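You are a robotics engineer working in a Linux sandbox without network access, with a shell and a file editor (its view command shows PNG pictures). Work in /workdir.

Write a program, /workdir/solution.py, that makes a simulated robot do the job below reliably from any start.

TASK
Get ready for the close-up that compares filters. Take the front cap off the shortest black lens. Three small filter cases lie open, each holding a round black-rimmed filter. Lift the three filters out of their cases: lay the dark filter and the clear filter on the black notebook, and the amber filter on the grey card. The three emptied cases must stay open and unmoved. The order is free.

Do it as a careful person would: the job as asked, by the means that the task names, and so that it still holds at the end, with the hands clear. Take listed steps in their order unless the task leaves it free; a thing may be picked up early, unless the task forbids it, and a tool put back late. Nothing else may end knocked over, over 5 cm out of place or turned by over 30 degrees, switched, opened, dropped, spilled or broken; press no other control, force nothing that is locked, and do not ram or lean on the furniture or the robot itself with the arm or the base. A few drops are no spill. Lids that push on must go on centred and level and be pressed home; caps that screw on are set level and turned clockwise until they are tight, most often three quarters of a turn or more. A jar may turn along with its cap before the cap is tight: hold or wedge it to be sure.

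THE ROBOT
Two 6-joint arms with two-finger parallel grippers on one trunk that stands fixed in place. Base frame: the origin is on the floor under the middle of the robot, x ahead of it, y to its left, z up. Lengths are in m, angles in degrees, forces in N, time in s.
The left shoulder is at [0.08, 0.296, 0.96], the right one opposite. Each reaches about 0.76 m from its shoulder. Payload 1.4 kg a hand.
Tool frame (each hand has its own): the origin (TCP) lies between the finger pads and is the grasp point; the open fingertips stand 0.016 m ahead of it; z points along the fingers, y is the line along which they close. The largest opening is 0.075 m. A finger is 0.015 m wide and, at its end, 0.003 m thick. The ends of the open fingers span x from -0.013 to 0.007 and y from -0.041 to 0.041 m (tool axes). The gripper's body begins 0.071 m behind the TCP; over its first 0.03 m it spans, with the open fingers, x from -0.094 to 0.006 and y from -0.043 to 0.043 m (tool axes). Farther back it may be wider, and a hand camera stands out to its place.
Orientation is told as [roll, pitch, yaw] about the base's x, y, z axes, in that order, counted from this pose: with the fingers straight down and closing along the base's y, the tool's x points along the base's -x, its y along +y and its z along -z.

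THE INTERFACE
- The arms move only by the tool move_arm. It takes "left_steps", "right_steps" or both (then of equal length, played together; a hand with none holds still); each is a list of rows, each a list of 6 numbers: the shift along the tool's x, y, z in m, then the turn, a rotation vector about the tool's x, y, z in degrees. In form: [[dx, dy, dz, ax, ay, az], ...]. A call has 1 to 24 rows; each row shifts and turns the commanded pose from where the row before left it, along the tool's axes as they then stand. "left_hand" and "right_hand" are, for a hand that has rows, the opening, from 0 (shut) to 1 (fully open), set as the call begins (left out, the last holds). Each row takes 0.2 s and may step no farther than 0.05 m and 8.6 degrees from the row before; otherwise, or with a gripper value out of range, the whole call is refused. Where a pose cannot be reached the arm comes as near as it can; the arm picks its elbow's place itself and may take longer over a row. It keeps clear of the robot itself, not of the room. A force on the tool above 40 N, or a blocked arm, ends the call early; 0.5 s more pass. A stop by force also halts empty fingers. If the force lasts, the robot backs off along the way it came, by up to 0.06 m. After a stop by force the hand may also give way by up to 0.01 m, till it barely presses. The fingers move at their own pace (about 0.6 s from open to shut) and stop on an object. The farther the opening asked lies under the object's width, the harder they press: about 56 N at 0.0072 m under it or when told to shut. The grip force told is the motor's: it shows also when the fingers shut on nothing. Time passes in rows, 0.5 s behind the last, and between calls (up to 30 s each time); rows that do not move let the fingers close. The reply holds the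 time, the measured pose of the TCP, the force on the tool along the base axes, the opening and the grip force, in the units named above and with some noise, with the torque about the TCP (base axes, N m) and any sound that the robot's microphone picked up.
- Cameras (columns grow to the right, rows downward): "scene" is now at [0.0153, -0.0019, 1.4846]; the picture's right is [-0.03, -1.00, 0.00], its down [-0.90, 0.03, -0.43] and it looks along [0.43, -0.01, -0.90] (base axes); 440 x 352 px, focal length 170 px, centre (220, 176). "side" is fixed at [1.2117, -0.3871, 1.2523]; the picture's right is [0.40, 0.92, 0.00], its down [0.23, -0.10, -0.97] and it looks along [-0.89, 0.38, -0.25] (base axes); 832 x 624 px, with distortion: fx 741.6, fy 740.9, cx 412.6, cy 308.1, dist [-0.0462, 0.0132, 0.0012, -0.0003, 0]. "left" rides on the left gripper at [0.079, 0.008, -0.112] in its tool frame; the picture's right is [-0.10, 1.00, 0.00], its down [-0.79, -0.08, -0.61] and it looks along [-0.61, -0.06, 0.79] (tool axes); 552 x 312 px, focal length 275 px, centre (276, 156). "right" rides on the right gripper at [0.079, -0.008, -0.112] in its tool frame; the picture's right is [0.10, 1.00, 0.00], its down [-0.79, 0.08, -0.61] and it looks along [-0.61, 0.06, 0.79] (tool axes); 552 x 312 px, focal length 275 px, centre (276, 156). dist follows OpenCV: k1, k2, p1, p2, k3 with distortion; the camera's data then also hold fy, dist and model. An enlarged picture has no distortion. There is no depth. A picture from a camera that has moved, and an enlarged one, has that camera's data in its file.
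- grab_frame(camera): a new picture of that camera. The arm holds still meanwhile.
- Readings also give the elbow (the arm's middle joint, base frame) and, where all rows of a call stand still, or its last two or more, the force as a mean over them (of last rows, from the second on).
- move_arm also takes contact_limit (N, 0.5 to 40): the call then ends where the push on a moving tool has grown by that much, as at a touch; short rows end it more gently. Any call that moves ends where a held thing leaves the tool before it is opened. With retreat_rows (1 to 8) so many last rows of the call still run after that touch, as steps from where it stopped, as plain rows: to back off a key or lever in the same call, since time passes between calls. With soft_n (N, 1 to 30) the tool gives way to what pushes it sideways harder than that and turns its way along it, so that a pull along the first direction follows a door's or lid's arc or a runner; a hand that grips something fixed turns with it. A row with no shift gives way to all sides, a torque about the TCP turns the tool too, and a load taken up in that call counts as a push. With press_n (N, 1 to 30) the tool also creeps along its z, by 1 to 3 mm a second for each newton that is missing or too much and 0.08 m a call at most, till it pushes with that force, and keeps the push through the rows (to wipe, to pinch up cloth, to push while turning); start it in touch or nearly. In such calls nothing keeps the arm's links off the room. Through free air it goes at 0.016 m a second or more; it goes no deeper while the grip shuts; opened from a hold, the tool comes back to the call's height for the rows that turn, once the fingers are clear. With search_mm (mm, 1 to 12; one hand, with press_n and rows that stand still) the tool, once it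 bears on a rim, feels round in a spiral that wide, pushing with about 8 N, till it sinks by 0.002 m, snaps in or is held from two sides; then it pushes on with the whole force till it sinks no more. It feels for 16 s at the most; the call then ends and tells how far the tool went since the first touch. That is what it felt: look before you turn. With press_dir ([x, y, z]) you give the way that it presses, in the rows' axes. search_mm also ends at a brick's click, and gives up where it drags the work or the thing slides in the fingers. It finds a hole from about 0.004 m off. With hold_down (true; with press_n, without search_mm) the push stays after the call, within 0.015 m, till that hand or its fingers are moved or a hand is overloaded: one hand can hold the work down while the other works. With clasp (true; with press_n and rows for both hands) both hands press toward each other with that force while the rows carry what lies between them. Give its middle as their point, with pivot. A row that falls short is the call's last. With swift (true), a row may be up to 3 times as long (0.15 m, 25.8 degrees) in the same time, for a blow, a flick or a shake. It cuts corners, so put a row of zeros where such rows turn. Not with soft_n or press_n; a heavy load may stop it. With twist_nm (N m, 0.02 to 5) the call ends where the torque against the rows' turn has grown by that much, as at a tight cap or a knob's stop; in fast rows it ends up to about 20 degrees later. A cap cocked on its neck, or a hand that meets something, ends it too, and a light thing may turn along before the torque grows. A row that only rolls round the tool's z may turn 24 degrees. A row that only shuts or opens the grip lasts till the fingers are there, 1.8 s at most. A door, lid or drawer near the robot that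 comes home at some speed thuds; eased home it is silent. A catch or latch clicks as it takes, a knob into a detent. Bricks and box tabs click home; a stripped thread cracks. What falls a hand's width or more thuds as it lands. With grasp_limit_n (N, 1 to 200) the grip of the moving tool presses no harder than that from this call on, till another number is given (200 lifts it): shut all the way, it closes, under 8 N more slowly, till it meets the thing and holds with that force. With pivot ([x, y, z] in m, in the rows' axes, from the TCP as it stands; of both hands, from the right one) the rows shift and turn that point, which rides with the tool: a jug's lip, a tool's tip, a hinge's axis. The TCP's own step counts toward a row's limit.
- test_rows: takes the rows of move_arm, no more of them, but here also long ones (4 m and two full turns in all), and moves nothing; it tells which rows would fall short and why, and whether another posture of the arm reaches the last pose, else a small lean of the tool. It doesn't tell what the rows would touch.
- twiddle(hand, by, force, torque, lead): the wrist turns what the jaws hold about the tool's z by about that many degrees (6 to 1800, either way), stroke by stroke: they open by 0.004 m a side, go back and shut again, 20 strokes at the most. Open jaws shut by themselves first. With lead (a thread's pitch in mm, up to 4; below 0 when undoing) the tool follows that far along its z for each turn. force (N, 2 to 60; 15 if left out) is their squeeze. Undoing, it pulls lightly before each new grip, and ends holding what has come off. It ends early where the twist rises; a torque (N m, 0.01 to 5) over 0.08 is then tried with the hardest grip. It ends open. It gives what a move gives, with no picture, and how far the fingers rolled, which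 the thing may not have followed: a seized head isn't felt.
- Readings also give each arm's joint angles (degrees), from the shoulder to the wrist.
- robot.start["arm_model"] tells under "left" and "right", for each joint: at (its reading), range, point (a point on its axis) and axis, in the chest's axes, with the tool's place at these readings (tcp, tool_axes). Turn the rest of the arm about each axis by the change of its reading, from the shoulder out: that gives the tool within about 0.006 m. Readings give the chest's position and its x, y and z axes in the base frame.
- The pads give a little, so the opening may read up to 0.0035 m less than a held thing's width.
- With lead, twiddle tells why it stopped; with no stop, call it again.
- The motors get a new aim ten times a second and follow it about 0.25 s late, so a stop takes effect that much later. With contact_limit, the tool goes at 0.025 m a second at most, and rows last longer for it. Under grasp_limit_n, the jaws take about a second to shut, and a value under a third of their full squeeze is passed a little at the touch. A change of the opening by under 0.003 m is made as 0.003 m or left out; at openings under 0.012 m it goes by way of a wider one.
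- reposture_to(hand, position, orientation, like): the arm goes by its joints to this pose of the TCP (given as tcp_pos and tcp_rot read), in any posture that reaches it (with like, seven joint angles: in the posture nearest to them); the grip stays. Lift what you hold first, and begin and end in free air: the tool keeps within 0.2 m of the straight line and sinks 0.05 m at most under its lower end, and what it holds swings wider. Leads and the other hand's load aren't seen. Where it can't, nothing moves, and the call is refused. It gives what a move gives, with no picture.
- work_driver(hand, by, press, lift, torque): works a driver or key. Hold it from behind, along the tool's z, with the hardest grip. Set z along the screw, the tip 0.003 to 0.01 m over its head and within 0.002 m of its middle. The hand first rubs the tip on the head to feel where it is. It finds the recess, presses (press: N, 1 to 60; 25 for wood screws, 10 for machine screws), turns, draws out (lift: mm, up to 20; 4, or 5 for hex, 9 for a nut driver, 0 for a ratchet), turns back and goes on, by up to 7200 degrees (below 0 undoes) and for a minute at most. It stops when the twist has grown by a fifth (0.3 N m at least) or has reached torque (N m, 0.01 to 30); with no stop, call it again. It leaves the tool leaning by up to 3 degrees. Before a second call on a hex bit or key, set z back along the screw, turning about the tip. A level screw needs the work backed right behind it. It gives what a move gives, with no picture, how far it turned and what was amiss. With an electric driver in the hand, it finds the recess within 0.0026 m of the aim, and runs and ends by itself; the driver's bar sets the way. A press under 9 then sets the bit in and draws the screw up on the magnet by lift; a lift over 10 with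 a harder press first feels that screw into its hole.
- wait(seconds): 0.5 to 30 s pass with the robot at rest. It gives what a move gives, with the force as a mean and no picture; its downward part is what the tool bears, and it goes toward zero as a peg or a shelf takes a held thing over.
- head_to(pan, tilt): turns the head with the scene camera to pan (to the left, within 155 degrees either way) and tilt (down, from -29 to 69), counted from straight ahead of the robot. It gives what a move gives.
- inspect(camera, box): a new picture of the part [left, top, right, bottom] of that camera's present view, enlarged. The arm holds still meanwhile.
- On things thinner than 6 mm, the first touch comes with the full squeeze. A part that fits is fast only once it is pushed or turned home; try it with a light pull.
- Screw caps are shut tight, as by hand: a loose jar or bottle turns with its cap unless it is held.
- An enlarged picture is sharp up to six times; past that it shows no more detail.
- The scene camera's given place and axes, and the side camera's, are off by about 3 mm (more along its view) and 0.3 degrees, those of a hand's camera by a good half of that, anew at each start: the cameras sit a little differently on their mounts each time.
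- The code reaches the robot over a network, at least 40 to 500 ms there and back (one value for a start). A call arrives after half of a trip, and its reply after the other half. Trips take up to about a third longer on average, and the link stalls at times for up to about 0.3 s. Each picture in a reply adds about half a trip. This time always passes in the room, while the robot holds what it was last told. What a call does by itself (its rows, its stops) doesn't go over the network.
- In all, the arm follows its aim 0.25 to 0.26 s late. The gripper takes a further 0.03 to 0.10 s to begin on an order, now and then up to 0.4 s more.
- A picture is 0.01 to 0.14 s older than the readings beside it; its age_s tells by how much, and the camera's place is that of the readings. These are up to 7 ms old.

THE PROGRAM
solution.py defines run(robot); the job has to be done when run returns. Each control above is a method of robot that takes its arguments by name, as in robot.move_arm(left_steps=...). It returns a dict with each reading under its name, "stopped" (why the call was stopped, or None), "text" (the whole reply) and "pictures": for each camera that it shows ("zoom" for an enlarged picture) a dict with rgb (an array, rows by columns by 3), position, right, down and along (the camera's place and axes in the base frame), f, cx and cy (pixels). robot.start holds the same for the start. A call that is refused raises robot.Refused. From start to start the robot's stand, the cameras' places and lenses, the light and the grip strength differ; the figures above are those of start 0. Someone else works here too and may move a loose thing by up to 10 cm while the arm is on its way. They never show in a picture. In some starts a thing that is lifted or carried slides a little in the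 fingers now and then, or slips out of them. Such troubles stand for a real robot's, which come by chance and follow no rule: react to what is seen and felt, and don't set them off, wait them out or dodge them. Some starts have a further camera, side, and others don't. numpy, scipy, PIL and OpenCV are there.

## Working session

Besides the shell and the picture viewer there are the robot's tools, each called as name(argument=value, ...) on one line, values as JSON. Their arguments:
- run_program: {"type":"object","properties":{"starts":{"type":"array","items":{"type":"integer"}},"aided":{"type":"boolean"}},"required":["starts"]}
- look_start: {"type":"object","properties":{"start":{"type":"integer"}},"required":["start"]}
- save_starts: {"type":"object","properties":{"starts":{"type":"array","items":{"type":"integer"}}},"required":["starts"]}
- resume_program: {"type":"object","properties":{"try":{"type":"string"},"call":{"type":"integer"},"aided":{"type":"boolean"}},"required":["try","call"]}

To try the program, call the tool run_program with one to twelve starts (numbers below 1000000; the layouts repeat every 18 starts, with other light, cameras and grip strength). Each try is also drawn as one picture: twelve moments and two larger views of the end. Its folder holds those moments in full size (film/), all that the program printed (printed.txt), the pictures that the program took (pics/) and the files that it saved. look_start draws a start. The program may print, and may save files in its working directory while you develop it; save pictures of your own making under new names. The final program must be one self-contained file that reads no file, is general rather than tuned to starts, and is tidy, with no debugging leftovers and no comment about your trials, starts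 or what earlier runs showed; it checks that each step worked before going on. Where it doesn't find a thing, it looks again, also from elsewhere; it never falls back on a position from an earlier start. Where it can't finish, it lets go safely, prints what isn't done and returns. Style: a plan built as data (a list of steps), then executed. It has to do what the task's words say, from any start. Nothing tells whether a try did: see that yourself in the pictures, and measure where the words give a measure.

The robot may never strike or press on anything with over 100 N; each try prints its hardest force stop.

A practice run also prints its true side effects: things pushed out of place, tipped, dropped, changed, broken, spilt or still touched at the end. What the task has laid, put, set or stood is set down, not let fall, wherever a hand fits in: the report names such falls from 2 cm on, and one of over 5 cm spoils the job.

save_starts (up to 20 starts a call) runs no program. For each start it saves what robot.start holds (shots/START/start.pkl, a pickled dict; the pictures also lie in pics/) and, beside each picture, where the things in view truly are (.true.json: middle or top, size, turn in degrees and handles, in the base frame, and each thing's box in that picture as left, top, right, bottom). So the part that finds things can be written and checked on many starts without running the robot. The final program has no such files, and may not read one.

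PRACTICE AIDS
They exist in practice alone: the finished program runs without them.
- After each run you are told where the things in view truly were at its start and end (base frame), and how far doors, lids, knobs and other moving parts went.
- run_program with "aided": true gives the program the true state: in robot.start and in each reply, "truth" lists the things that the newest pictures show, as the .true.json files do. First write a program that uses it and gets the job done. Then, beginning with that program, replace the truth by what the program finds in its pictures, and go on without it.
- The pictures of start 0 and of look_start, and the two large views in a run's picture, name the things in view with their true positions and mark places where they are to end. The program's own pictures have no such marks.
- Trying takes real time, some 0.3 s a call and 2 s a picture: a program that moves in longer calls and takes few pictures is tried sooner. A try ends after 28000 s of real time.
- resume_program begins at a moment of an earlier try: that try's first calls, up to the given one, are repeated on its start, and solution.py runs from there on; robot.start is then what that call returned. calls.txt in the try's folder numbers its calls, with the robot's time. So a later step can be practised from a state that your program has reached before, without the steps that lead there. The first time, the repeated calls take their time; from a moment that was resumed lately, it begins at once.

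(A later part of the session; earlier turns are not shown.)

run_program(starts=[1,2,4,5,11], aided=true)

```text
start 1: the program ran to its end; ended at 36 s after 42 calls; force stops 0; side effects: none; picture: runs/006_start1/film.png
truly, at the start (base frame, m): standard prime lens middle [0.48, -0.17, 0.936], turned -90.0 degrees; 58mm neutral density filter middle [0.511, 0.31, 0.907], turned 115.0 degrees; notebook middle [0.49, 0.05, 0.906], turned -90.0 degrees; 58mm UV filter middle [0.51, 0.21, 0.907], turned 55.0 degrees; 58mm warming filter middle [0.51, -0.27, 0.907], turned 115.0 degrees; plastic grey card middle [0.49, -0.39, 0.901], turned -90.0 degrees; standard prime rear cap middle [0.48, -0.17, 0.907], turned -90.0 degrees; standard lens focus ring middle [0.48, -0.17, 0.949], turned to 0.0 degrees (shut 0.0, open 110.0); standard prime front cap middle [0.48, -0.17, 0.965], turned -90.0 degrees; 58mm warming filter case middle [0.51, -0.27, 0.904], turned 90.0 degrees; 58mm UV filter case middle [0.51, 0.21, 0.904], turned 90.0 degrees; 58mm neutral density filter case middle [0.51, 0.31, 0.904], turned 90.0 degrees; 58mm warming filter case lid middle [0.589, -0.27, 0.905], turned to 175.0 degrees (shut 0.0, open 175.0); 58mm UV filter case lid middle [0.589, 0.21, 0.905], turned to 175.0 degrees (shut 0.0, open 175.0); 58mm neutral density filter case lid middle [0.589, 0.31, 0.905], turned to 175.0 degrees (shut 0.0, open 175.0)
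truly, at the end (base frame, m): standard prime lens middle [0.48, -0.17, 0.936], turned -90.0 degrees; 58mm neutral density filter middle [0.511, 0.31, 0.907], turned 115.0 degrees; notebook middle [0.49, 0.05, 0.906], turned -90.0 degrees; 58mm UV filter middle [0.51, 0.21, 0.907], turned 55.0 degrees; 58mm warming filter middle [0.51, -0.27, 0.907], turned 115.0 degrees; plastic grey card middle [0.49, -0.39, 0.901], turned -90.0 degrees; standard prime front cap middle [0.48, -0.17, 0.965], turned -90.0 degrees; standard lens focus ring middle [0.48, -0.17, 0.949], turned to 0.0 degrees (shut 0.0, open 110.0); standard prime focus switch middle [0.485, -0.208, 0.931], slid to 0.0 (shut 0.0, open 0.004); standard prime rear cap middle [0.48, -0.17, 0.907], turned -90.0 degrees; 58mm neutral density filter case middle [0.51, 0.31, 0.904], turned 90.0 degrees; 58mm warming filter case middle [0.51, -0.27, 0.904], turned 90.0 degrees; 58mm UV filter case middle [0.51, 0.21, 0.904], turned 90.0 degrees; 58mm neutral density filter case lid middle [0.589, 0.31, 0.905], turned to 175.0 degrees (shut 0.0, open 175.0); 58mm warming filter case lid middle [0.589, -0.27, 0.905], turned to 175.0 degrees (shut 0.0, open 175.0); 58mm UV filter case lid middle [0.589, 0.21, 0.905], turned to 175.0 degrees (shut 0.0, open 175.0)
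truly, parts that move: standard lens focus ring turns from 0 (shut) to 110 (open) degrees: 0 at the start, 0 to 0 on the way, 0 at the end; 58mm warming filter case lid turns from 0 (shut) to 175 (open) degrees: 175 at the start, 175 to 175 on the way, 175 at the end; 58mm UV filter case lid turns from 0 (shut) to 175 (open) degrees: 175 at the start, 175 to 175 on the way, 175 at the end; 58mm neutral density filter case lid turns from 0 (shut) to 175 (open) degrees: 175 at the start, 175 to 175 on the way, 175 at the end; standard prime focus switch slides from 0 (shut) to 4 (open) mm: 0 at the start, 0 to 0 on the way, 0 at the end; 58mm polarizing filter case lid turns from 0 (shut) to 175 (open) degrees: -0 at the start, -0 to -0 on the way, -0 at the end; 77mm polarizing filter case lid turns from 0 (shut) to 175 (open) degrees: -0 at the start, -0 to -0 on the way, -0 at the end
56] [-0.3, -28.6, 0.4] F [0.6, -0.9, 1.4] w 0.0661 0.0 q [13.9, 16.1, 0.0, 88.9, 47.0, 96.5, 12.6] None []
go left t 15.3 cmd [0.505 0.21  0.942] pos [0.5023, 0.2104, 0.9451] [0.2, -28.0, 0.3] F [-5.5, -0.2, -0.5] w 0.0661 0.0 q [12.6, 24.1, 0.0, 84.8, 43.8, 96.2, 11.5] None []
go left t 17.0 cmd [0.44 0.21 1.04] pos [0.4404, 0.2093, 1.0347] [0.1, -27.2, -0.1] F [1.3, 0.4, -1.4] w 0.0661 0.2 q [14.8, 12.1, 0.0, 80.0, 61.4, 96.8, 13.2] None []
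go left t 18.1 cmd [0.44 0.31 1.04] pos [0.4407, 0.3105, 1.0367] [0.2, -27.5, 0.3] F [3.0, -1.5, 0.2] w 0.0661 0.0 q [-1.6, 9.1, 0.0, 83.3, 60.1, 89.6, -1.2] None []
go left t 19.8 cmd [0.47 0.31 0.97] pos [0.4701, 0.3105, 0.975] [0.2, -28.6, 0.2] F [1.2, 1.2, 2.4] w 0.0661 0.0 q [-1.5, 13.6, 0.0, 92.4, 45.5, 89.6, -1.1] None []
go left t 21.4 cmd [0.505 0.31  0.942] pos [0.5015, 0.3107, 0.9427] [0.2, -27.8, 0.2] F [-4.6, 0.8, -1.6] w 0.0661 0.1 q [-1.5, 21.8, 0.0, 88.7, 41.7, 89.6, -1.2] None []
go left t 23.2 cmd [0.44 0.31 1.04] pos [0.4412, 0.3088, 1.0363] [0.1, -27.2, 0.2] F [5.0, 0.1, 1.3] w 0.0661 0.2 q [-1.3, 9.4, 0.0, 83.0, 60.4, 89.6, -1.0] None []
go right t 25.6 cmd [ 0.44 -0.27  1.04] pos [0.4343, -0.267, 1.0398] [0.3, -28.1, -0.6] F [-2.5, -1.0, -0.7] w 0.0751 0.2 q [5.6, 7.6, 0.0, 84.5, 59.9, 92.6, 5.5] None []
go right t 27.1 cmd [ 0.47 -0.27  0.97] pos [0.4685, -0.2674, 0.9764] [0.3, -28.7, -0.3] F [-0.2, 0.7, 1.6] w 0.0661 0.0 q [5.0, 13.4, 0.0, 92.3, 45.7, 92.3, 4.7] None []
go right t 28.8 cmd [ 0.505 -0.27   0.942] pos [0.5011, -0.2683, 0.9439] [0.1, -27.9, -0.2] F [-5.4, 0.8, -0.2] w 0.0661 0.2 q [4.5, 21.8, 0.0, 88.4, 41.9, 92.1, 4.2] None []
go right t 30.5 cmd [ 0.44 -0.27  1.04] pos [0.4384, -0.2708, 1.0347] [0.0, -27.3, 0.1] F [1.5, -0.3, -1.4] w 0.0661 0.1 q [4.9, 8.9, 0.0, 84.0, 59.8, 92.2, 4.3] None []
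go right t 31.7 cmd [ 0.44 -0.17  1.04] pos [0.4364, -0.171, 1.0403] [0.2, -28.2, 0.1] F [-7.6, -4.9, -5.8] w 0.0661 0.1 q [20.8, 13.4, 0.0, 77.2, 62.6, 99.4, 18.4] None []
go right t 32.9 cmd [ 0.44  -0.17   1.029] pos [0.4384, -0.1706, 1.0313] [0.3, -28.2, 0.1] F [1.9, 0.2, 2.4] w 0.0661 0.0 q [20.8, 13.4, 0.0, 79.3, 60.5, 99.4, 18.4] None []
go right t 34.5 cmd [ 0.475 -0.17   1.001] pos [0.4703, -0.1702, 1.0011] [-0.1, -27.9, -0.1] F [-4.7, -0.6, -2.2] w 0.0661 0.1 q [19.3, 19.8, 0.0, 77.9, 55.7, 99.1, 17.4] None []
go right t 35.9 cmd [ 0.44 -0.17  1.04] pos [0.44, -0.1732, 1.0328] [-0.2, -27.3, 0.1] F [-2.6, -2.5, -4.7] w 0.0661 0.1 q [20.4, 14.6, 0.0, 77.3, 62.3, 99.4, 18.2] None []

start 2: the program ran to its end; ended at 40 s after 42 calls; force stops 0; side effects: none; picture: runs/006_start2/film.png
truly, at the start (base frame, m): standard prime lens middle [0.53, -0.12, 0.936], turned -90.0 degrees; 58mm neutral density filter middle [0.561, 0.36, 0.907], turned 115.0 degrees; notebook middle [0.54, 0.1, 0.906], turned -90.0 degrees; 58mm UV filter middle [0.56, 0.26, 0.907], turned 55.0 degrees; 58mm warming filter middle [0.56, -0.22, 0.907], turned 115.0 degrees; plastic grey card middle [0.54, -0.34, 0.901], turned -90.0 degrees; 58mm UV filter case middle [0.56, 0.26, 0.904], turned 90.0 degrees; 58mm neutral density filter case middle [0.56, 0.36, 0.904], turned 90.0 degrees; 58mm warming filter case middle [0.56, -0.22, 0.904], turned 90.0 degrees; standard prime rear cap middle [0.53, -0.12, 0.907], turned -90.0 degrees; standard lens focus ring middle [0.53, -0.12, 0.949], turned to 0.0 degrees (shut 0.0, open 110.0); standard prime front cap middle [0.53, -0.12, 0.965], turned -90.0 degrees; 58mm UV filter case lid middle [0.639,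 0.26, 0.905], turned to 175.0 degrees (shut 0.0, open 175.0); 58mm neutral density filter case lid middle [0.639, 0.36, 0.905], turned to 175.0 degrees (shut 0.0, open 175.0); 58mm warming filter case lid middle [0.639, -0.22, 0.905], turned to 175.0 degrees (shut 0.0, open 175.0)
truly, at the end (base frame, m): standard prime lens middle [0.53, -0.12, 0.936], turned -90.0 degrees; 58mm neutral density filter middle [0.561, 0.36, 0.907], turned 115.0 degrees; notebook middle [0.54, 0.1, 0.906], turned -90.0 degrees; 58mm UV filter middle [0.56, 0.26, 0.907], turned 55.0 degrees; 58mm warming filter middle [0.56, -0.22, 0.907], turned 115.0 degrees; plastic grey card middle [0.54, -0.34, 0.901], turned -90.0 degrees; standard prime front cap middle [0.53, -0.12, 0.965], turned -90.0 degrees; standard lens focus ring middle [0.53, -0.12, 0.949], turned to 0.0 degrees (shut 0.0, open 110.0); standard prime rear cap middle [0.53, -0.12, 0.907], turned -90.0 degrees; 58mm neutral density filter case middle [0.56, 0.36, 0.904], turned 90.0 degrees; 58mm UV filter case middle [0.56, 0.26, 0.904], turned 90.0 degrees; 58mm warming filter case middle [0.56, -0.22, 0.904], turned 90.0 degrees; 58mm neutral density filter case lid middle [0.639, 0.36, 0.905], turned to 175.0 degrees (shut 0.0, open 175.0); 58mm UV filter case lid middle [0.639, 0.26, 0.905], turned to 175.0 degrees (shut 0.0, open 175.0); 58mm warming filter case lid middle [0.639, -0.22, 0.905], turned to 175.0 degrees (shut 0.0, open 175.0); 77mm polarizing filter case lid middle [0.861, -0.155, 0.923], turned to -0.0 degrees (shut 0.0, open 175.0)
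truly, parts that move: standard lens focus ring turns from 0 (shut) to 110 (open) degrees: 0 at the start, 0 to 0 on the way, 0 at the end; 58mm UV filter case lid turns from 0 (shut) to 175 (open) degrees: 175 at the start, 175 to 175 on the way, 175 at the end; 58mm neutral density filter case lid turns from 0 (shut) to 175 (open) degrees: 175 at the start, 175 to 175 on the way, 175 at the end; 58mm warming filter case lid turns from 0 (shut) to 175 (open) degrees: 175 at the start, 175 to 175 on the way, 175 at the end; standard prime focus switch slides from 0 (shut) to 4 (open) mm: 0 at the start, 0 to 0 on the way, 0 at the end; 58mm polarizing filter case lid turns from 0 (shut) to 175 (open) degrees: -0 at the start, -0 to -0 on the way, -0 at the end; 58mm polarizer ring turns from 0 (shut) to 360 (open) degrees: 0 at the start, 0 to 0 on the way, 0 at the end; 77mm polarizing filter case lid turns from 0 (shut) to 175 (open) degrees: -0 at the start, -0 to -0 on the way, -0 at the end
21] [0.1, -27.7, 0.3] F [-5.2, -0.6, -1.3] w 0.066 0.1 q [5.9, 25.3, 0.0, 77.0, 50.2, 92.9, 5.5] None []
go left t 16.1 cmd [0.555 0.26  0.942] pos [0.5503, 0.258, 0.9444] [0.3, -27.8, 0.3] F [-4.8, 0.0, -1.4] w 0.066 0.0 q [5.4, 33.9, 0.0, 70.2, 48.3, 92.9, 5.1] None []
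go left t 18.2 cmd [0.44 0.26 1.04] pos [0.4441, 0.262, 1.04] [0.0, -28.2, -0.1] F [5.0, 0.5, 4.4] w 0.066 0.0 q [6.3, 9.8, 0.0, 82.0, 60.2, 93.0, 5.5] None []
go left t 19.5 cmd [0.44 0.36 1.04] pos [0.4385, 0.3604, 1.0418] [0.3, -28.0, 0.4] F [-3.9, -1.8, -3.1] w 0.066 0.0 q [-9.9, 9.5, 0.0, 81.8, 61.0, 85.9, -8.4] None []
go left t 21.3 cmd [0.52 0.36 0.97] pos [0.5165, 0.3598, 0.9721] [-0.1, -27.6, 0.0] F [-5.8, 0.4, -1.0] w 0.066 0.0 q [-8.2, 26.2, 0.0, 75.7, 50.8, 86.1, -7.3] None []
go left t 23.1 cmd [0.555 0.36  0.942] pos [0.5514, 0.3614, 0.9466] [-0.1, -27.7, 0.0] F [-6.0, -0.3, -1.3] w 0.066 0.0 q [-7.7, 34.9, 0.0, 68.1, 49.5, 86.3, -6.9] None []
go left t 25.2 cmd [0.44 0.36 1.04] pos [0.445, 0.3597, 1.0379] [0.3, -28.2, 0.3] F [3.9, -0.3, 0.8] w 0.066 0.0 q [-9.6, 10.6, 0.0, 81.4, 60.0, 86.0, -8.2] None []
go right t 28.1 cmd [ 0.44 -0.22  1.04] pos [0.4363, -0.2191, 1.0407] [0.4, -27.5, -0.1] F [-3.5, -1.7, -2.3] w 0.075 0.0 q [13.2, 10.4, 0.0, 80.7, 61.8, 95.7, 11.8] None []
go right t 29.9 cmd [ 0.52 -0.22  0.97] pos [0.5154, -0.2218, 0.9712] [-0.3, -27.8, -0.1] F [-5.8, 0.2, -1.6] w 0.066 0.0 q [10.7, 26.6, 0.0, 75.3, 50.8, 95.4, 9.6] None []
go right t 31.8 cmd [ 0.555 -0.22   0.942] pos [0.5506, -0.2212, 0.9437] [-0.3, -27.5, -0.1] F [-6.7, -0.6, -1.6] w 0.066 0.0 q [10.0, 35.6, 0.0, 67.5, 49.7, 95.0, 9.0] None []
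go right t 33.9 cmd [ 0.44 -0.22  1.04] pos [0.4437, -0.218, 1.0416] [0.3, -28.2, 0.3] F [3.1, -1.3, 1.1] w 0.066 0.1 q [13.3, 11.6, 0.0, 79.4, 61.3, 95.8, 11.5] None []
go right t 35.1 cmd [ 0.44 -0.12  1.04] pos [0.4383, -0.1201, 1.0414] [0.4, -28.1, 0.4] F [-7.4, -5.0, -6.2] w 0.066 0.1 q [27.8, 19.4, 0.0, 69.0, 66.1, 102.2, 24.6] None []
go right t 36.6 cmd [ 0.49  -0.12   1.029] pos [0.4888, -0.1202, 1.0343] [0.0, -28.5, -0.3] F [-3.6, -0.6, -1.7] w 0.066 0.1 q [24.9, 31.1, 0.0, 53.7, 69.0, 101.7, 22.4] None []
go right t 38.5 cmd [ 0.525 -0.12   1.001] pos [0.5205, -0.1208, 1.0042] [-0.4, -27.7, -0.1] F [-5.8, -2.3, -2.8] w 0.066 0.0 q [23.1, 38.9, 0.0, 48.0, 67.6, 100.9, 20.9] None []
go right t 40.1 cmd [ 0.44 -0.12  1.04] pos [0.4424, -0.1193, 1.0338] [0.1, -27.6, 0.4] F [5.9, 2.0, 2.1] w 0.066 0.1 q [27.6, 20.5, 0.0, 69.1, 65.3, 102.2, 24.5] None []

start 4: the program ran to its end; ended at 42 s after 42 calls; force stops 0; side effects: none; picture: runs/006_start4/film.png
truly, at the start (base frame, m): standard prime lens middle [0.48, -0.17, 0.936], turned -90.0 degrees; 58mm neutral density filter middle [0.511, 0.31, 0.907], turned 115.0 degrees; notebook middle [0.49, 0.05, 0.906], turned -90.0 degrees; 58mm UV filter middle [0.51, 0.21, 0.907], turned 55.0 degrees; 58mm warming filter middle [0.51, -0.27, 0.907], turned 115.0 degrees; plastic grey card middle [0.49, -0.39, 0.901], turned -90.0 degrees; standard prime rear cap middle [0.48, -0.17, 0.907], turned -90.0 degrees; standard lens focus ring middle [0.48, -0.17, 0.949], turned to 0.0 degrees (shut 0.0, open 110.0); 58mm UV filter case middle [0.51, 0.21, 0.904], turned 90.0 degrees; standard prime front cap middle [0.48, -0.17, 0.965], turned -90.0 degrees; 58mm warming filter case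 middle [0.51, -0.27, 0.904], turned 90.0 degrees; 58mm neutral density filter case middle [0.51, 0.31, 0.904], turned 90.0 degrees; 58mm UV filter case lid middle [0.589, 0.21, 0.905], turned to 175.0 degrees (shut 0.0, open 175.0); 58mm neutral density filter case lid middle [0.589, 0.31, 0.905], turned to 175.0 degrees (shut 0.0, open 175.0); 58mm warming filter case lid middle [0.589, -0.27, 0.905], turned to 175.0 degrees (shut 0.0, open 175.0)
truly, at the end (base frame, m): standard prime lens middle [0.48, -0.17, 0.936], turned -90.0 degrees; 58mm neutral density filter middle [0.511, 0.31, 0.907], turned 115.0 degrees; notebook middle [0.49, 0.05, 0.906], turned -90.0 degrees; 58mm UV filter middle [0.51, 0.21, 0.907], turned 55.0 degrees; 58mm warming filter middle [0.51, -0.27, 0.907], turned 115.0 degrees; plastic grey card middle [0.49, -0.39, 0.901], turned -90.0 degrees; standard prime front cap middle [0.48, -0.17, 0.965], turned -90.0 degrees; standard lens focus ring middle [0.48, -0.17, 0.949], turned to 0.0 degrees (shut 0.0, open 110.0); standard prime rear cap middle [0.48, -0.17, 0.907], turned -90.0 degrees; 58mm neutral density filter case middle [0.51, 0.31, 0.904], turned 90.0 degrees; 58mm UV filter case middle [0.51, 0.21, 0.904], turned 90.0 degrees; 58mm warming filter case middle [0.51, -0.27, 0.904], turned 90.0 degrees; 58mm neutral density filter case lid middle [0.589, 0.31, 0.905], turned to 175.0 degrees (shut 0.0, open 175.0); 58mm UV filter case lid middle [0.589, 0.21, 0.905], turned to 175.0 degrees (shut 0.0, open 175.0); 58mm warming filter case lid middle [0.589, -0.27, 0.905], turned to 175.0 degrees (shut 0.0, open 175.0); 77mm polarizing filter case lid middle [0.811, -0.205, 0.923], turned to -0.0 degrees (shut 0.0, open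 175.0)
truly, parts that move: standard lens focus ring turns from 0 (shut) to 110 (open) degrees: 0 at the start, 0 to 0 on the way, 0 at the end; 58mm UV filter case lid turns from 0 (shut) to 175 (open) degrees: 175 at the start, 175 to 175 on the way, 175 at the end; 58mm neutral density filter case lid turns from 0 (shut) to 175 (open) degrees: 175 at the start, 175 to 175 on the way, 175 at the end; 58mm warming filter case lid turns from 0 (shut) to 175 (open) degrees: 175 at the start, 175 to 175 on the way, 175 at the end; standard prime focus switch slides from 0 (shut) to 4 (open) mm: 0 at the start, 0 to 0 on the way, 0 at the end; 58mm polarizing filter case lid turns from 0 (shut) to 175 (open) degrees: -0 at the start, -0 to -0 on the way, -0 at the end; 58mm polarizer ring turns from 0 (shut) to 360 (open) degrees: 0 at the start, 0 to 0 on the way, 0 at the end; 77mm polarizing filter case lid turns from 0 (shut) to 175 (open) degrees: -0 at the start, -0 to -0 on the way, -0 at the end
.9758] [-0.1, -28.9, 0.3] F [-0.3, -0.1, 1.8] w 0.0659 0.0 q [13.8, 15.9, 0.0, 89.3, 46.6, 96.7, 12.4] None []
go left t 17.5 cmd [0.505 0.21  0.942] pos [0.5029, 0.2097, 0.9452] [0.3, -28.3, 0.2] F [-3.5, -0.4, -0.3] w 0.0659 0.0 q [12.7, 24.0, 0.0, 85.1, 43.3, 96.4, 11.5] None []
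go left t 19.7 cmd [0.44 0.21 1.04] pos [0.4407, 0.2107, 1.0334] [0.0, -27.2, 0.0] F [-5.1, 0.1, -5.1] w 0.0659 0.1 q [14.6, 12.0, 0.0, 80.4, 61.1, 96.6, 13.0] None []
go left t 21.1 cmd [0.44 0.31 1.04] pos [0.4403, 0.3095, 1.038] [0.2, -27.3, 0.1] F [5.0, -1.0, 3.4] w 0.0659 0.1 q [-1.4, 9.2, 0.0, 82.8, 60.7, 89.6, -1.2] None []
go left t 22.8 cmd [0.47 0.31 0.97] pos [0.4697, 0.3103, 0.9759] [0.3, -28.5, 0.1] F [0.4, 0.1, 1.9] w 0.0659 0.2 q [-1.5, 13.6, 0.0, 92.1, 45.9, 89.7, -1.2] None []
go left t 24.9 cmd [0.505 0.31  0.942] pos [0.5014, 0.3102, 0.9441] [0.3, -27.7, 0.1] F [-4.3, 0.3, -1.3] w 0.0659 0.0 q [-1.3, 21.8, 0.0, 88.3, 42.3, 89.7, -1.1] None []
go left t 27.1 cmd [0.44 0.31 1.04] pos [0.4409, 0.3096, 1.0344] [0.3, -27.3, 0.1] F [2.7, 0.5, -0.6] w 0.0659 0.1 q [-1.5, 9.3, 0.0, 83.6, 59.9, 89.6, -1.2] None []
go right t 29.6 cmd [ 0.44 -0.27  1.04] pos [0.4358, -0.2718, 1.0402] [0.3, -27.3, -0.3] F [-2.1, -0.1, -0.9] w 0.0749 0.0 q [4.7, 8.5, 0.0, 83.2, 61.0, 92.0, 4.4] None []
go right t 31.4 cmd [ 0.47 -0.27  0.97] pos [0.47, -0.2701, 0.9751] [0.4, -28.5, -0.5] F [0.5, 0.0, 2.6] w 0.0659 0.1 q [4.5, 13.9, 0.0, 91.9, 45.8, 92.0, 4.4] None []
go right t 33.5 cmd [ 0.505 -0.27   0.942] pos [0.5002, -0.2695, 0.9429] [0.2, -27.4, -0.4] F [-4.5, 0.9, -1.1] w 0.0659 0.0 q [4.3, 22.0, 0.0, 88.1, 42.4, 91.9, 4.1] None []
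go right t 35.7 cmd [ 0.44 -0.27  1.04] pos [0.4417, -0.2713, 1.0348] [0.2, -27.4, -0.2] F [0.0, -0.8, -3.9] w 0.0659 0.0 q [4.7, 9.6, 0.0, 83.1, 60.0, 92.0, 4.3] None []
go right t 37.0 cmd [ 0.44 -0.17  1.04] pos [0.4395, -0.1716, 1.041] [0.5, -28.1, 0.0] F [-5.8, -2.5, -4.8] w 0.0659 0.1 q [20.5, 14.1, 0.0, 76.3, 62.9, 99.0, 18.2] None []
go right t 38.4 cmd [ 0.44  -0.17   1.029] pos [0.4397, -0.171, 1.031] [0.5, -27.8, 0.0] F [2.4, 0.3, 1.6] w 0.0659 0.1 q [20.5, 14.0, 0.0, 78.7, 60.9, 99.0, 18.3] None []
go right t 40.5 cmd [ 0.475 -0.17   1.001] pos [0.4702, -0.171, 1.0007] [-0.1, -27.3, -0.3] F [-4.8, -1.1, -1.4] w 0.0659 0.1 q [19.1, 20.3, 0.0, 77.2, 56.5, 98.9, 17.5] None []
go right t 42.3 cmd [ 0.44 -0.17  1.04] pos [0.4406, -0.1709, 1.034] [0.1, -27.3, 0.0] F [0.3, -0.7, -2.2] w 0.0659 0.1 q [20.5, 14.9, 0.0, 76.7, 62.6, 99.1, 18.4] None []

start 5: the program ran to its end; ended at 38 s after 42 calls; force stops 0; side effects: none; picture: runs/006_start5/film.png
truly, at the start (base frame, m): standard prime lens middle [0.53, -0.12, 0.936], turned -90.0 degrees; 58mm neutral density filter middle [0.561, 0.36, 0.907], turned 115.0 degrees; notebook middle [0.54, 0.1, 0.906], turned -90.0 degrees; 58mm UV filter middle [0.56, 0.26, 0.907], turned 55.0 degrees; 58mm warming filter middle [0.56, -0.22, 0.907], turned 115.0 degrees; plastic grey card middle [0.54, -0.34, 0.901], turned -90.0 degrees; 58mm UV filter case middle [0.56, 0.26, 0.904], turned 90.0 degrees; 58mm neutral density filter case middle [0.56, 0.36, 0.904], turned 90.0 degrees; 58mm warming filter case middle [0.56, -0.22, 0.904], turned 90.0 degrees; standard prime rear cap middle [0.53, -0.12, 0.907], turned -90.0 degrees; standard lens focus ring middle [0.53, -0.12, 0.949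], turned to 0.0 degrees (shut 0.0, open 110.0); standard prime front cap middle [0.53, -0.12, 0.965], turned -90.0 degrees; 58mm UV filter case lid middle [0.639, 0.26, 0.905], turned to 175.0 degrees (shut 0.0, open 175.0); 58mm neutral density filter case lid middle [0.639, 0.36, 0.905], turned to 175.0 degrees (shut 0.0, open 175.0); 58mm warming filter case lid middle [0.639, -0.22, 0.905], turned to 175.0 degrees (shut 0.0, open 175.0)
truly, at the end (base frame, m): standard prime lens middle [0.53, -0.12, 0.936], turned -90.0 degrees; 58mm neutral density filter middle [0.561, 0.36, 0.907], turned 115.0 degrees; notebook middle [0.54, 0.1, 0.906], turned -90.0 degrees; 58mm UV filter middle [0.56, 0.26, 0.907], turned 55.0 degrees; 58mm warming filter middle [0.56, -0.22, 0.907], turned 115.0 degrees; plastic grey card middle [0.54, -0.34, 0.901], turned -90.0 degrees; standard prime front cap middle [0.53, -0.12, 0.965], turned -90.0 degrees; standard lens focus ring middle [0.53, -0.12, 0.949], turned to 0.0 degrees (shut 0.0, open 110.0); standard prime rear cap middle [0.53, -0.12, 0.907], turned -90.0 degrees; 58mm neutral density filter case middle [0.56, 0.36, 0.904], turned 90.0 degrees; 58mm warming filter case middle [0.56, -0.22, 0.904], turned 90.0 degrees; 58mm UV filter case middle [0.56, 0.26, 0.904], turned 90.0 degrees; 58mm neutral density filter case lid middle [0.639, 0.36, 0.905], turned to 175.0 degrees (shut 0.0, open 175.0); 58mm warming filter case lid middle [0.639, -0.22, 0.905], turned to 175.0 degrees (shut 0.0, open 175.0); 58mm UV filter case lid middle [0.639, 0.26, 0.905], turned to 175.0 degrees (shut 0.0, open 175.0); 77mm polarizing filter case lid middle [0.861, -0.155, 0.923], turned to -0.0 degrees (shut 0.0, open 175.0)
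truly, parts that move: standard lens focus ring turns from 0 (shut) to 110 (open) degrees: 0 at the start, 0 to 0 on the way, 0 at the end; 58mm UV filter case lid turns from 0 (shut) to 175 (open) degrees: 175 at the start, 175 to 175 on the way, 175 at the end; 58mm neutral density filter case lid turns from 0 (shut) to 175 (open) degrees: 175 at the start, 175 to 175 on the way, 175 at the end; 58mm warming filter case lid turns from 0 (shut) to 175 (open) degrees: 175 at the start, 175 to 175 on the way, 175 at the end; standard prime focus switch slides from 0 (shut) to 4 (open) mm: 0 at the start, 0 to 0 on the way, 0 at the end; 58mm polarizing filter case lid turns from 0 (shut) to 175 (open) degrees: -0 at the start, -0 to -0 on the way, -0 at the end; 58mm polarizer ring turns from 0 (shut) to 360 (open) degrees: 0 at the start, 0 to 0 on the way, 0 at the end; 77mm polarizing filter case lid turns from 0 (shut) to 175 (open) degrees: -0 at the start, -0 to -0 on the way, -0 at the end
, -27.6, 0.2] F [-4.6, -0.4, -2.1] w 0.066 0.0 q [5.4, 25.3, 0.0, 77.1, 50.1, 92.8, 4.9] None []
go left t 15.3 cmd [0.555 0.26  0.942] pos [0.55, 0.2606, 0.9438] [0.3, -27.5, 0.2] F [-5.4, -0.6, -0.4] w 0.066 0.0 q [5.1, 34.1, 0.0, 69.9, 48.6, 92.7, 4.7] None []
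go left t 17.2 cmd [0.44 0.26 1.04] pos [0.4429, 0.2599, 1.0397] [-0.1, -28.1, -0.1] F [1.6, 1.6, 0.0] w 0.066 0.1 q [6.6, 9.7, 0.0, 82.1, 60.3, 92.9, 5.7] None []
go left t 18.4 cmd [0.44 0.36 1.04] pos [0.4377, 0.3597, 1.0392] [0.3, -27.7, 0.3] F [-1.1, -1.1, -1.6] w 0.066 0.1 q [-9.8, 9.5, 0.0, 82.3, 60.8, 85.9, -8.4] None []
go left t 20.2 cmd [0.52 0.36 0.97] pos [0.5145, 0.3614, 0.971] [-0.1, -27.5, -0.1] F [-5.3, -0.3, -1.7] w 0.066 0.1 q [-8.4, 25.9, 0.0, 76.2, 50.7, 86.0, -7.6] None []
go left t 21.9 cmd [0.555 0.36  0.942] pos [0.5485, 0.3614, 0.9445] [-0.1, -27.6, -0.1] F [-6.3, -0.8, -1.6] w 0.066 0.0 q [-7.8, 34.2, 0.0, 69.6, 48.8, 86.2, -7.0] None []
go left t 23.8 cmd [0.44 0.36 1.04] pos [0.4429, 0.3599, 1.0393] [0.4, -28.3, 0.2] F [3.3, -1.2, 1.4] w 0.066 0.0 q [-9.7, 10.1, 0.0, 81.7, 60.2, 85.9, -8.4] None []
go right t 26.4 cmd [ 0.44 -0.22  1.04] pos [0.4379, -0.2219, 1.0413] [0.4, -27.8, -0.4] F [-5.0, -2.8, -4.7] w 0.075 0.1 q [12.8, 10.4, 0.0, 80.7, 61.6, 95.8, 11.8] None []
go right t 28.2 cmd [ 0.52 -0.22  0.97] pos [0.5171, -0.2213, 0.9712] [-0.3, -27.6, -0.2] F [-5.2, 0.3, -1.0] w 0.066 0.1 q [10.8, 27.2, 0.0, 74.3, 51.4, 95.3, 9.7] None []
go right t 29.9 cmd [ 0.555 -0.22   0.942] pos [0.5522, -0.2203, 0.9441] [-0.3, -27.6, -0.2] F [-6.4, 0.0, -0.9] w 0.066 0.1 q [10.0, 36.0, 0.0, 66.9, 50.0, 95.0, 9.1] None []
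go right t 31.8 cmd [ 0.44 -0.22  1.04] pos [0.4451, -0.2201, 1.0382] [0.4, -28.3, -0.1] F [6.9, 0.4, 3.2] w 0.066 0.1 q [12.9, 11.5, 0.0, 80.3, 60.4, 95.8, 11.5] None []
go right t 33.0 cmd [ 0.44 -0.12  1.04] pos [0.4391, -0.1199, 1.0412] [0.5, -28.3, -0.1] F [-7.1, -5.9, -5.3] w 0.066 0.2 q [27.8, 19.4, 0.0, 69.1, 65.8, 102.3, 24.9] None []
go right t 34.4 cmd [ 0.49  -0.12   1.029] pos [0.4901, -0.1198, 1.0305] [0.2, -28.7, -0.3] F [-5.8, -2.3, -3.6] w 0.066 0.0 q [24.8, 30.9, 0.0, 55.1, 67.6, 101.5, 22.3] None []
go right t 36.1 cmd [ 0.525 -0.12   1.001] pos [0.522, -0.1206, 1.0023] [-0.2, -27.9, -0.1] F [-5.9, -2.7, -2.8] w 0.066 0.1 q [23.1, 38.7, 0.0, 48.9, 66.5, 100.8, 20.8] None []
go right t 37.6 cmd [ 0.44 -0.12  1.04] pos [0.4457, -0.1185, 1.0382] [0.5, -28.3, -0.1] F [5.1, 2.0, 3.5] w 0.066 0.0 q [27.5, 20.9, 0.0, 67.9, 65.6, 102.2, 24.7] None []

start 11: the program ran to its end; ended at 39 s after 42 calls; force stops 0; side effects: none; picture: runs/006_start11/film.png
truly, at the start (base frame, m): standard prime lens middle [0.53, -0.12, 0.936], turned -90.0 degrees; 58mm neutral density filter middle [0.561, 0.36, 0.907], turned 115.0 degrees; notebook middle [0.54, 0.1, 0.906], turned -90.0 degrees; 58mm UV filter middle [0.56, 0.26, 0.907], turned 55.0 degrees; 58mm warming filter middle [0.56, -0.22, 0.907], turned 115.0 degrees; plastic grey card middle [0.54, -0.34, 0.901], turned -90.0 degrees; 58mm UV filter case middle [0.56, 0.26, 0.904], turned 90.0 degrees; 58mm neutral density filter case middle [0.56, 0.36, 0.904], turned 90.0 degrees; 58mm warming filter case middle [0.56, -0.22, 0.904], turned 90.0 degrees; standard prime rear cap middle [0.53, -0.12, 0.907], turned -90.0 degrees; standard lens focus ring middle [0.53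, -0.12, 0.949], turned to 0.0 degrees (shut 0.0, open 110.0); standard prime front cap middle [0.53, -0.12, 0.965], turned -90.0 degrees; 58mm UV filter case lid middle [0.639, 0.26, 0.905], turned to 175.0 degrees (shut 0.0, open 175.0); 58mm neutral density filter case lid middle [0.639, 0.36, 0.905], turned to 175.0 degrees (shut 0.0, open 175.0); 58mm warming filter case lid middle [0.639, -0.22, 0.905], turned to 175.0 degrees (shut 0.0, open 175.0)
truly, at the end (base frame, m): standard prime lens middle [0.53, -0.12, 0.936], turned -90.0 degrees; 58mm neutral density filter middle [0.561, 0.36, 0.907], turned 115.0 degrees; notebook middle [0.54, 0.1, 0.906], turned -90.0 degrees; 58mm UV filter middle [0.56, 0.26, 0.907], turned 55.0 degrees; 58mm warming filter middle [0.56, -0.22, 0.907], turned 115.0 degrees; plastic grey card middle [0.54, -0.34, 0.901], turned -90.0 degrees; standard prime front cap middle [0.53, -0.12, 0.965], turned -90.0 degrees; standard lens focus ring middle [0.53, -0.12, 0.949], turned to 0.0 degrees (shut 0.0, open 110.0); standard prime focus switch middle [0.535, -0.158, 0.931], slid to 0.0 (shut 0.0, open 0.004); standard prime rear cap middle [0.53, -0.12, 0.907], turned -90.0 degrees; 58mm neutral density filter case middle [0.56, 0.36, 0.904], turned 90.0 degrees; 58mm warming filter case middle [0.56, -0.22, 0.904], turned 90.0 degrees; 58mm UV filter case middle [0.56, 0.26, 0.904], turned 90.0 degrees; 58mm neutral density filter case lid middle [0.639, 0.36, 0.905], turned to 175.0 degrees (shut 0.0, open 175.0); 58mm warming filter case lid middle [0.639, -0.22, 0.905], turned to 175.0 degrees (shut 0.0, open 175.0); 58mm UV filter case lid middle [0.639, 0.26, 0.905], turned to 175.0 degrees (shut 0.0, open 175.0)
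truly, parts that move: standard lens focus ring turns from 0 (shut) to 110 (open) degrees: 0 at the start, 0 to 0 on the way, 0 at the end; 58mm UV filter case lid turns from 0 (shut) to 175 (open) degrees: 175 at the start, 175 to 175 on the way, 175 at the end; 58mm neutral density filter case lid turns from 0 (shut) to 175 (open) degrees: 175 at the start, 175 to 175 on the way, 175 at the end; 58mm warming filter case lid turns from 0 (shut) to 175 (open) degrees: 175 at the start, 175 to 175 on the way, 175 at the end; standard prime focus switch slides from 0 (shut) to 4 (open) mm: 0 at the start, 0 to 0 on the way, 0 at the end; 58mm polarizing filter case lid turns from 0 (shut) to 175 (open) degrees: -0 at the start, -0 to -0 on the way, -0 at the end; 58mm polarizer ring turns from 0 (shut) to 360 (open) degrees: 0 at the start, 0 to 0 on the way, 0 at the end; 77mm polarizing filter case lid turns from 0 (shut) to 175 (open) degrees: -0 at the start, -0 to -0 on the way, -0 at the end
 0.6] F [-4.7, 0.7, -1.6] w 0.0659 0.2 q [5.8, 25.0, 0.0, 77.9, 49.4, 93.1, 5.7] None []
go left t 15.8 cmd [0.555 0.26  0.942] pos [0.5517, 0.2586, 0.9436] [0.3, -27.8, 0.2] F [-4.7, 0.1, -1.5] w 0.0659 0.1 q [5.3, 34.2, 0.0, 69.9, 48.2, 92.9, 4.9] None []
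go left t 17.8 cmd [0.44 0.26 1.04] pos [0.4439, 0.26, 1.0394] [-0.2, -28.2, -0.1] F [6.2, -0.1, 3.0] w 0.0659 0.1 q [6.5, 9.8, 0.0, 82.0, 60.1, 92.9, 5.7] None []
go left t 19.0 cmd [0.44 0.36 1.04] pos [0.4402, 0.3596, 1.0419] [0.3, -28.2, 0.3] F [-6.9, -2.1, -5.6] w 0.0659 0.0 q [-9.8, 9.7, 0.0, 81.7, 60.8, 85.9, -8.3] None []
go left t 20.8 cmd [0.52 0.36 0.97] pos [0.5157, 0.3622, 0.9705] [-0.1, -27.4, -0.1] F [-4.7, 0.0, -1.8] w 0.0659 0.1 q [-8.5, 26.2, 0.0, 75.8, 50.8, 86.0, -7.6] None []
go left t 22.6 cmd [0.555 0.36  0.942] pos [0.5487, 0.3626, 0.9423] [-0.2, -27.5, -0.1] F [-5.6, 0.2, -1.3] w 0.0659 0.1 q [-8.0, 34.4, 0.0, 69.7, 48.6, 86.1, -7.2] None []
go left t 24.5 cmd [0.44 0.36 1.04] pos [0.4425, 0.3612, 1.0384] [0.3, -28.1, 0.2] F [5.7, 0.1, 1.9] w 0.0659 0.0 q [-10.0, 10.1, 0.0, 81.9, 60.1, 85.7, -8.6] None []
go right t 27.1 cmd [ 0.44 -0.22  1.04] pos [0.4366, -0.219, 1.0397] [0.3, -27.9, -0.4] F [-5.2, -2.4, -4.8] w 0.0751 0.1 q [13.4, 10.1, 0.0, 81.5, 61.1, 96.1, 12.2] None []
go right t 29.0 cmd [ 0.52 -0.22  0.97] pos [0.517, -0.2189, 0.9713] [0.1, -27.9, -0.5] F [-3.1, -0.3, -0.5] w 0.0659 0.0 q [11.0, 27.0, 0.0, 74.7, 50.9, 95.2, 10.1] None []
go right t 30.7 cmd [ 0.555 -0.22   0.942] pos [0.5544, -0.2185, 0.9454] [0.1, -28.2, -0.2] F [-6.6, -0.5, -0.9] w 0.0659 0.1 q [10.1, 35.9, 0.0, 66.8, 49.4, 94.8, 9.1] None []
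go right t 32.7 cmd [ 0.44 -0.22  1.04] pos [0.4449, -0.2198, 1.0395] [0.3, -28.1, 0.2] F [6.0, 0.2, 3.1] w 0.0659 0.1 q [12.9, 11.7, 0.0, 79.7, 61.0, 95.6, 11.3] None []
go right t 33.9 cmd [ 0.44 -0.12  1.04] pos [0.4404, -0.122, 1.0399] [0.5, -28.1, 0.1] F [-5.6, -2.6, -5.0] w 0.0659 0.0 q [27.4, 19.5, 0.0, 69.3, 65.6, 102.0, 24.4] None []
go right t 35.4 cmd [ 0.49  -0.12   1.029] pos [0.4893, -0.1202, 1.0311] [0.3, -28.6, -0.3] F [-6.3, -3.0, -3.8] w 0.0659 0.1 q [24.8, 30.7, 0.0, 55.1, 67.8, 101.4, 22.3] None []
go right t 37.2 cmd [ 0.525 -0.12   1.001] pos [0.5242, -0.1208, 1.0035] [0.1, -28.1, -0.2] F [-6.9, -2.5, -2.6] w 0.0659 0.1 q [22.9, 39.1, 0.0, 48.0, 66.7, 100.6, 20.6] None []
go right t 38.7 cmd [ 0.44 -0.12  1.04] pos [0.4407, -0.1199, 1.0363] [0.0, -27.2, 0.3] F [6.7, 3.9, 3.2] w 0.0659 0.1 q [27.6, 20.7, 0.0, 68.2, 66.5, 102.1, 24.7] None []
```

```bash
cd /workdir; python3 -c "
import cv2,numpy as np,pickle
rows=[];S=[]
for s in(1,2,4,5,11):
    L=pickle.load(open(f'runs/006_start{s}/log.pkl','rb'))
    g=lambda tag:[r['pictures']['zoom']['rgb'][...,::-1] for t,r,c in L if t==tag]
    rows.append(np.hstack([g(n)[1][::-1,::-1][:,60:-60] for n in('clear','dark','amber','lens')]))
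    S+=g('side')
cv2.imwrite('/tmp/a.png',np.vstack(rows[:4]));cv2.imwrite('/tmp/b.png',(255*(S[0]/255.)**0.6).astype(np.uint8))"
```

```text
(no output)
```

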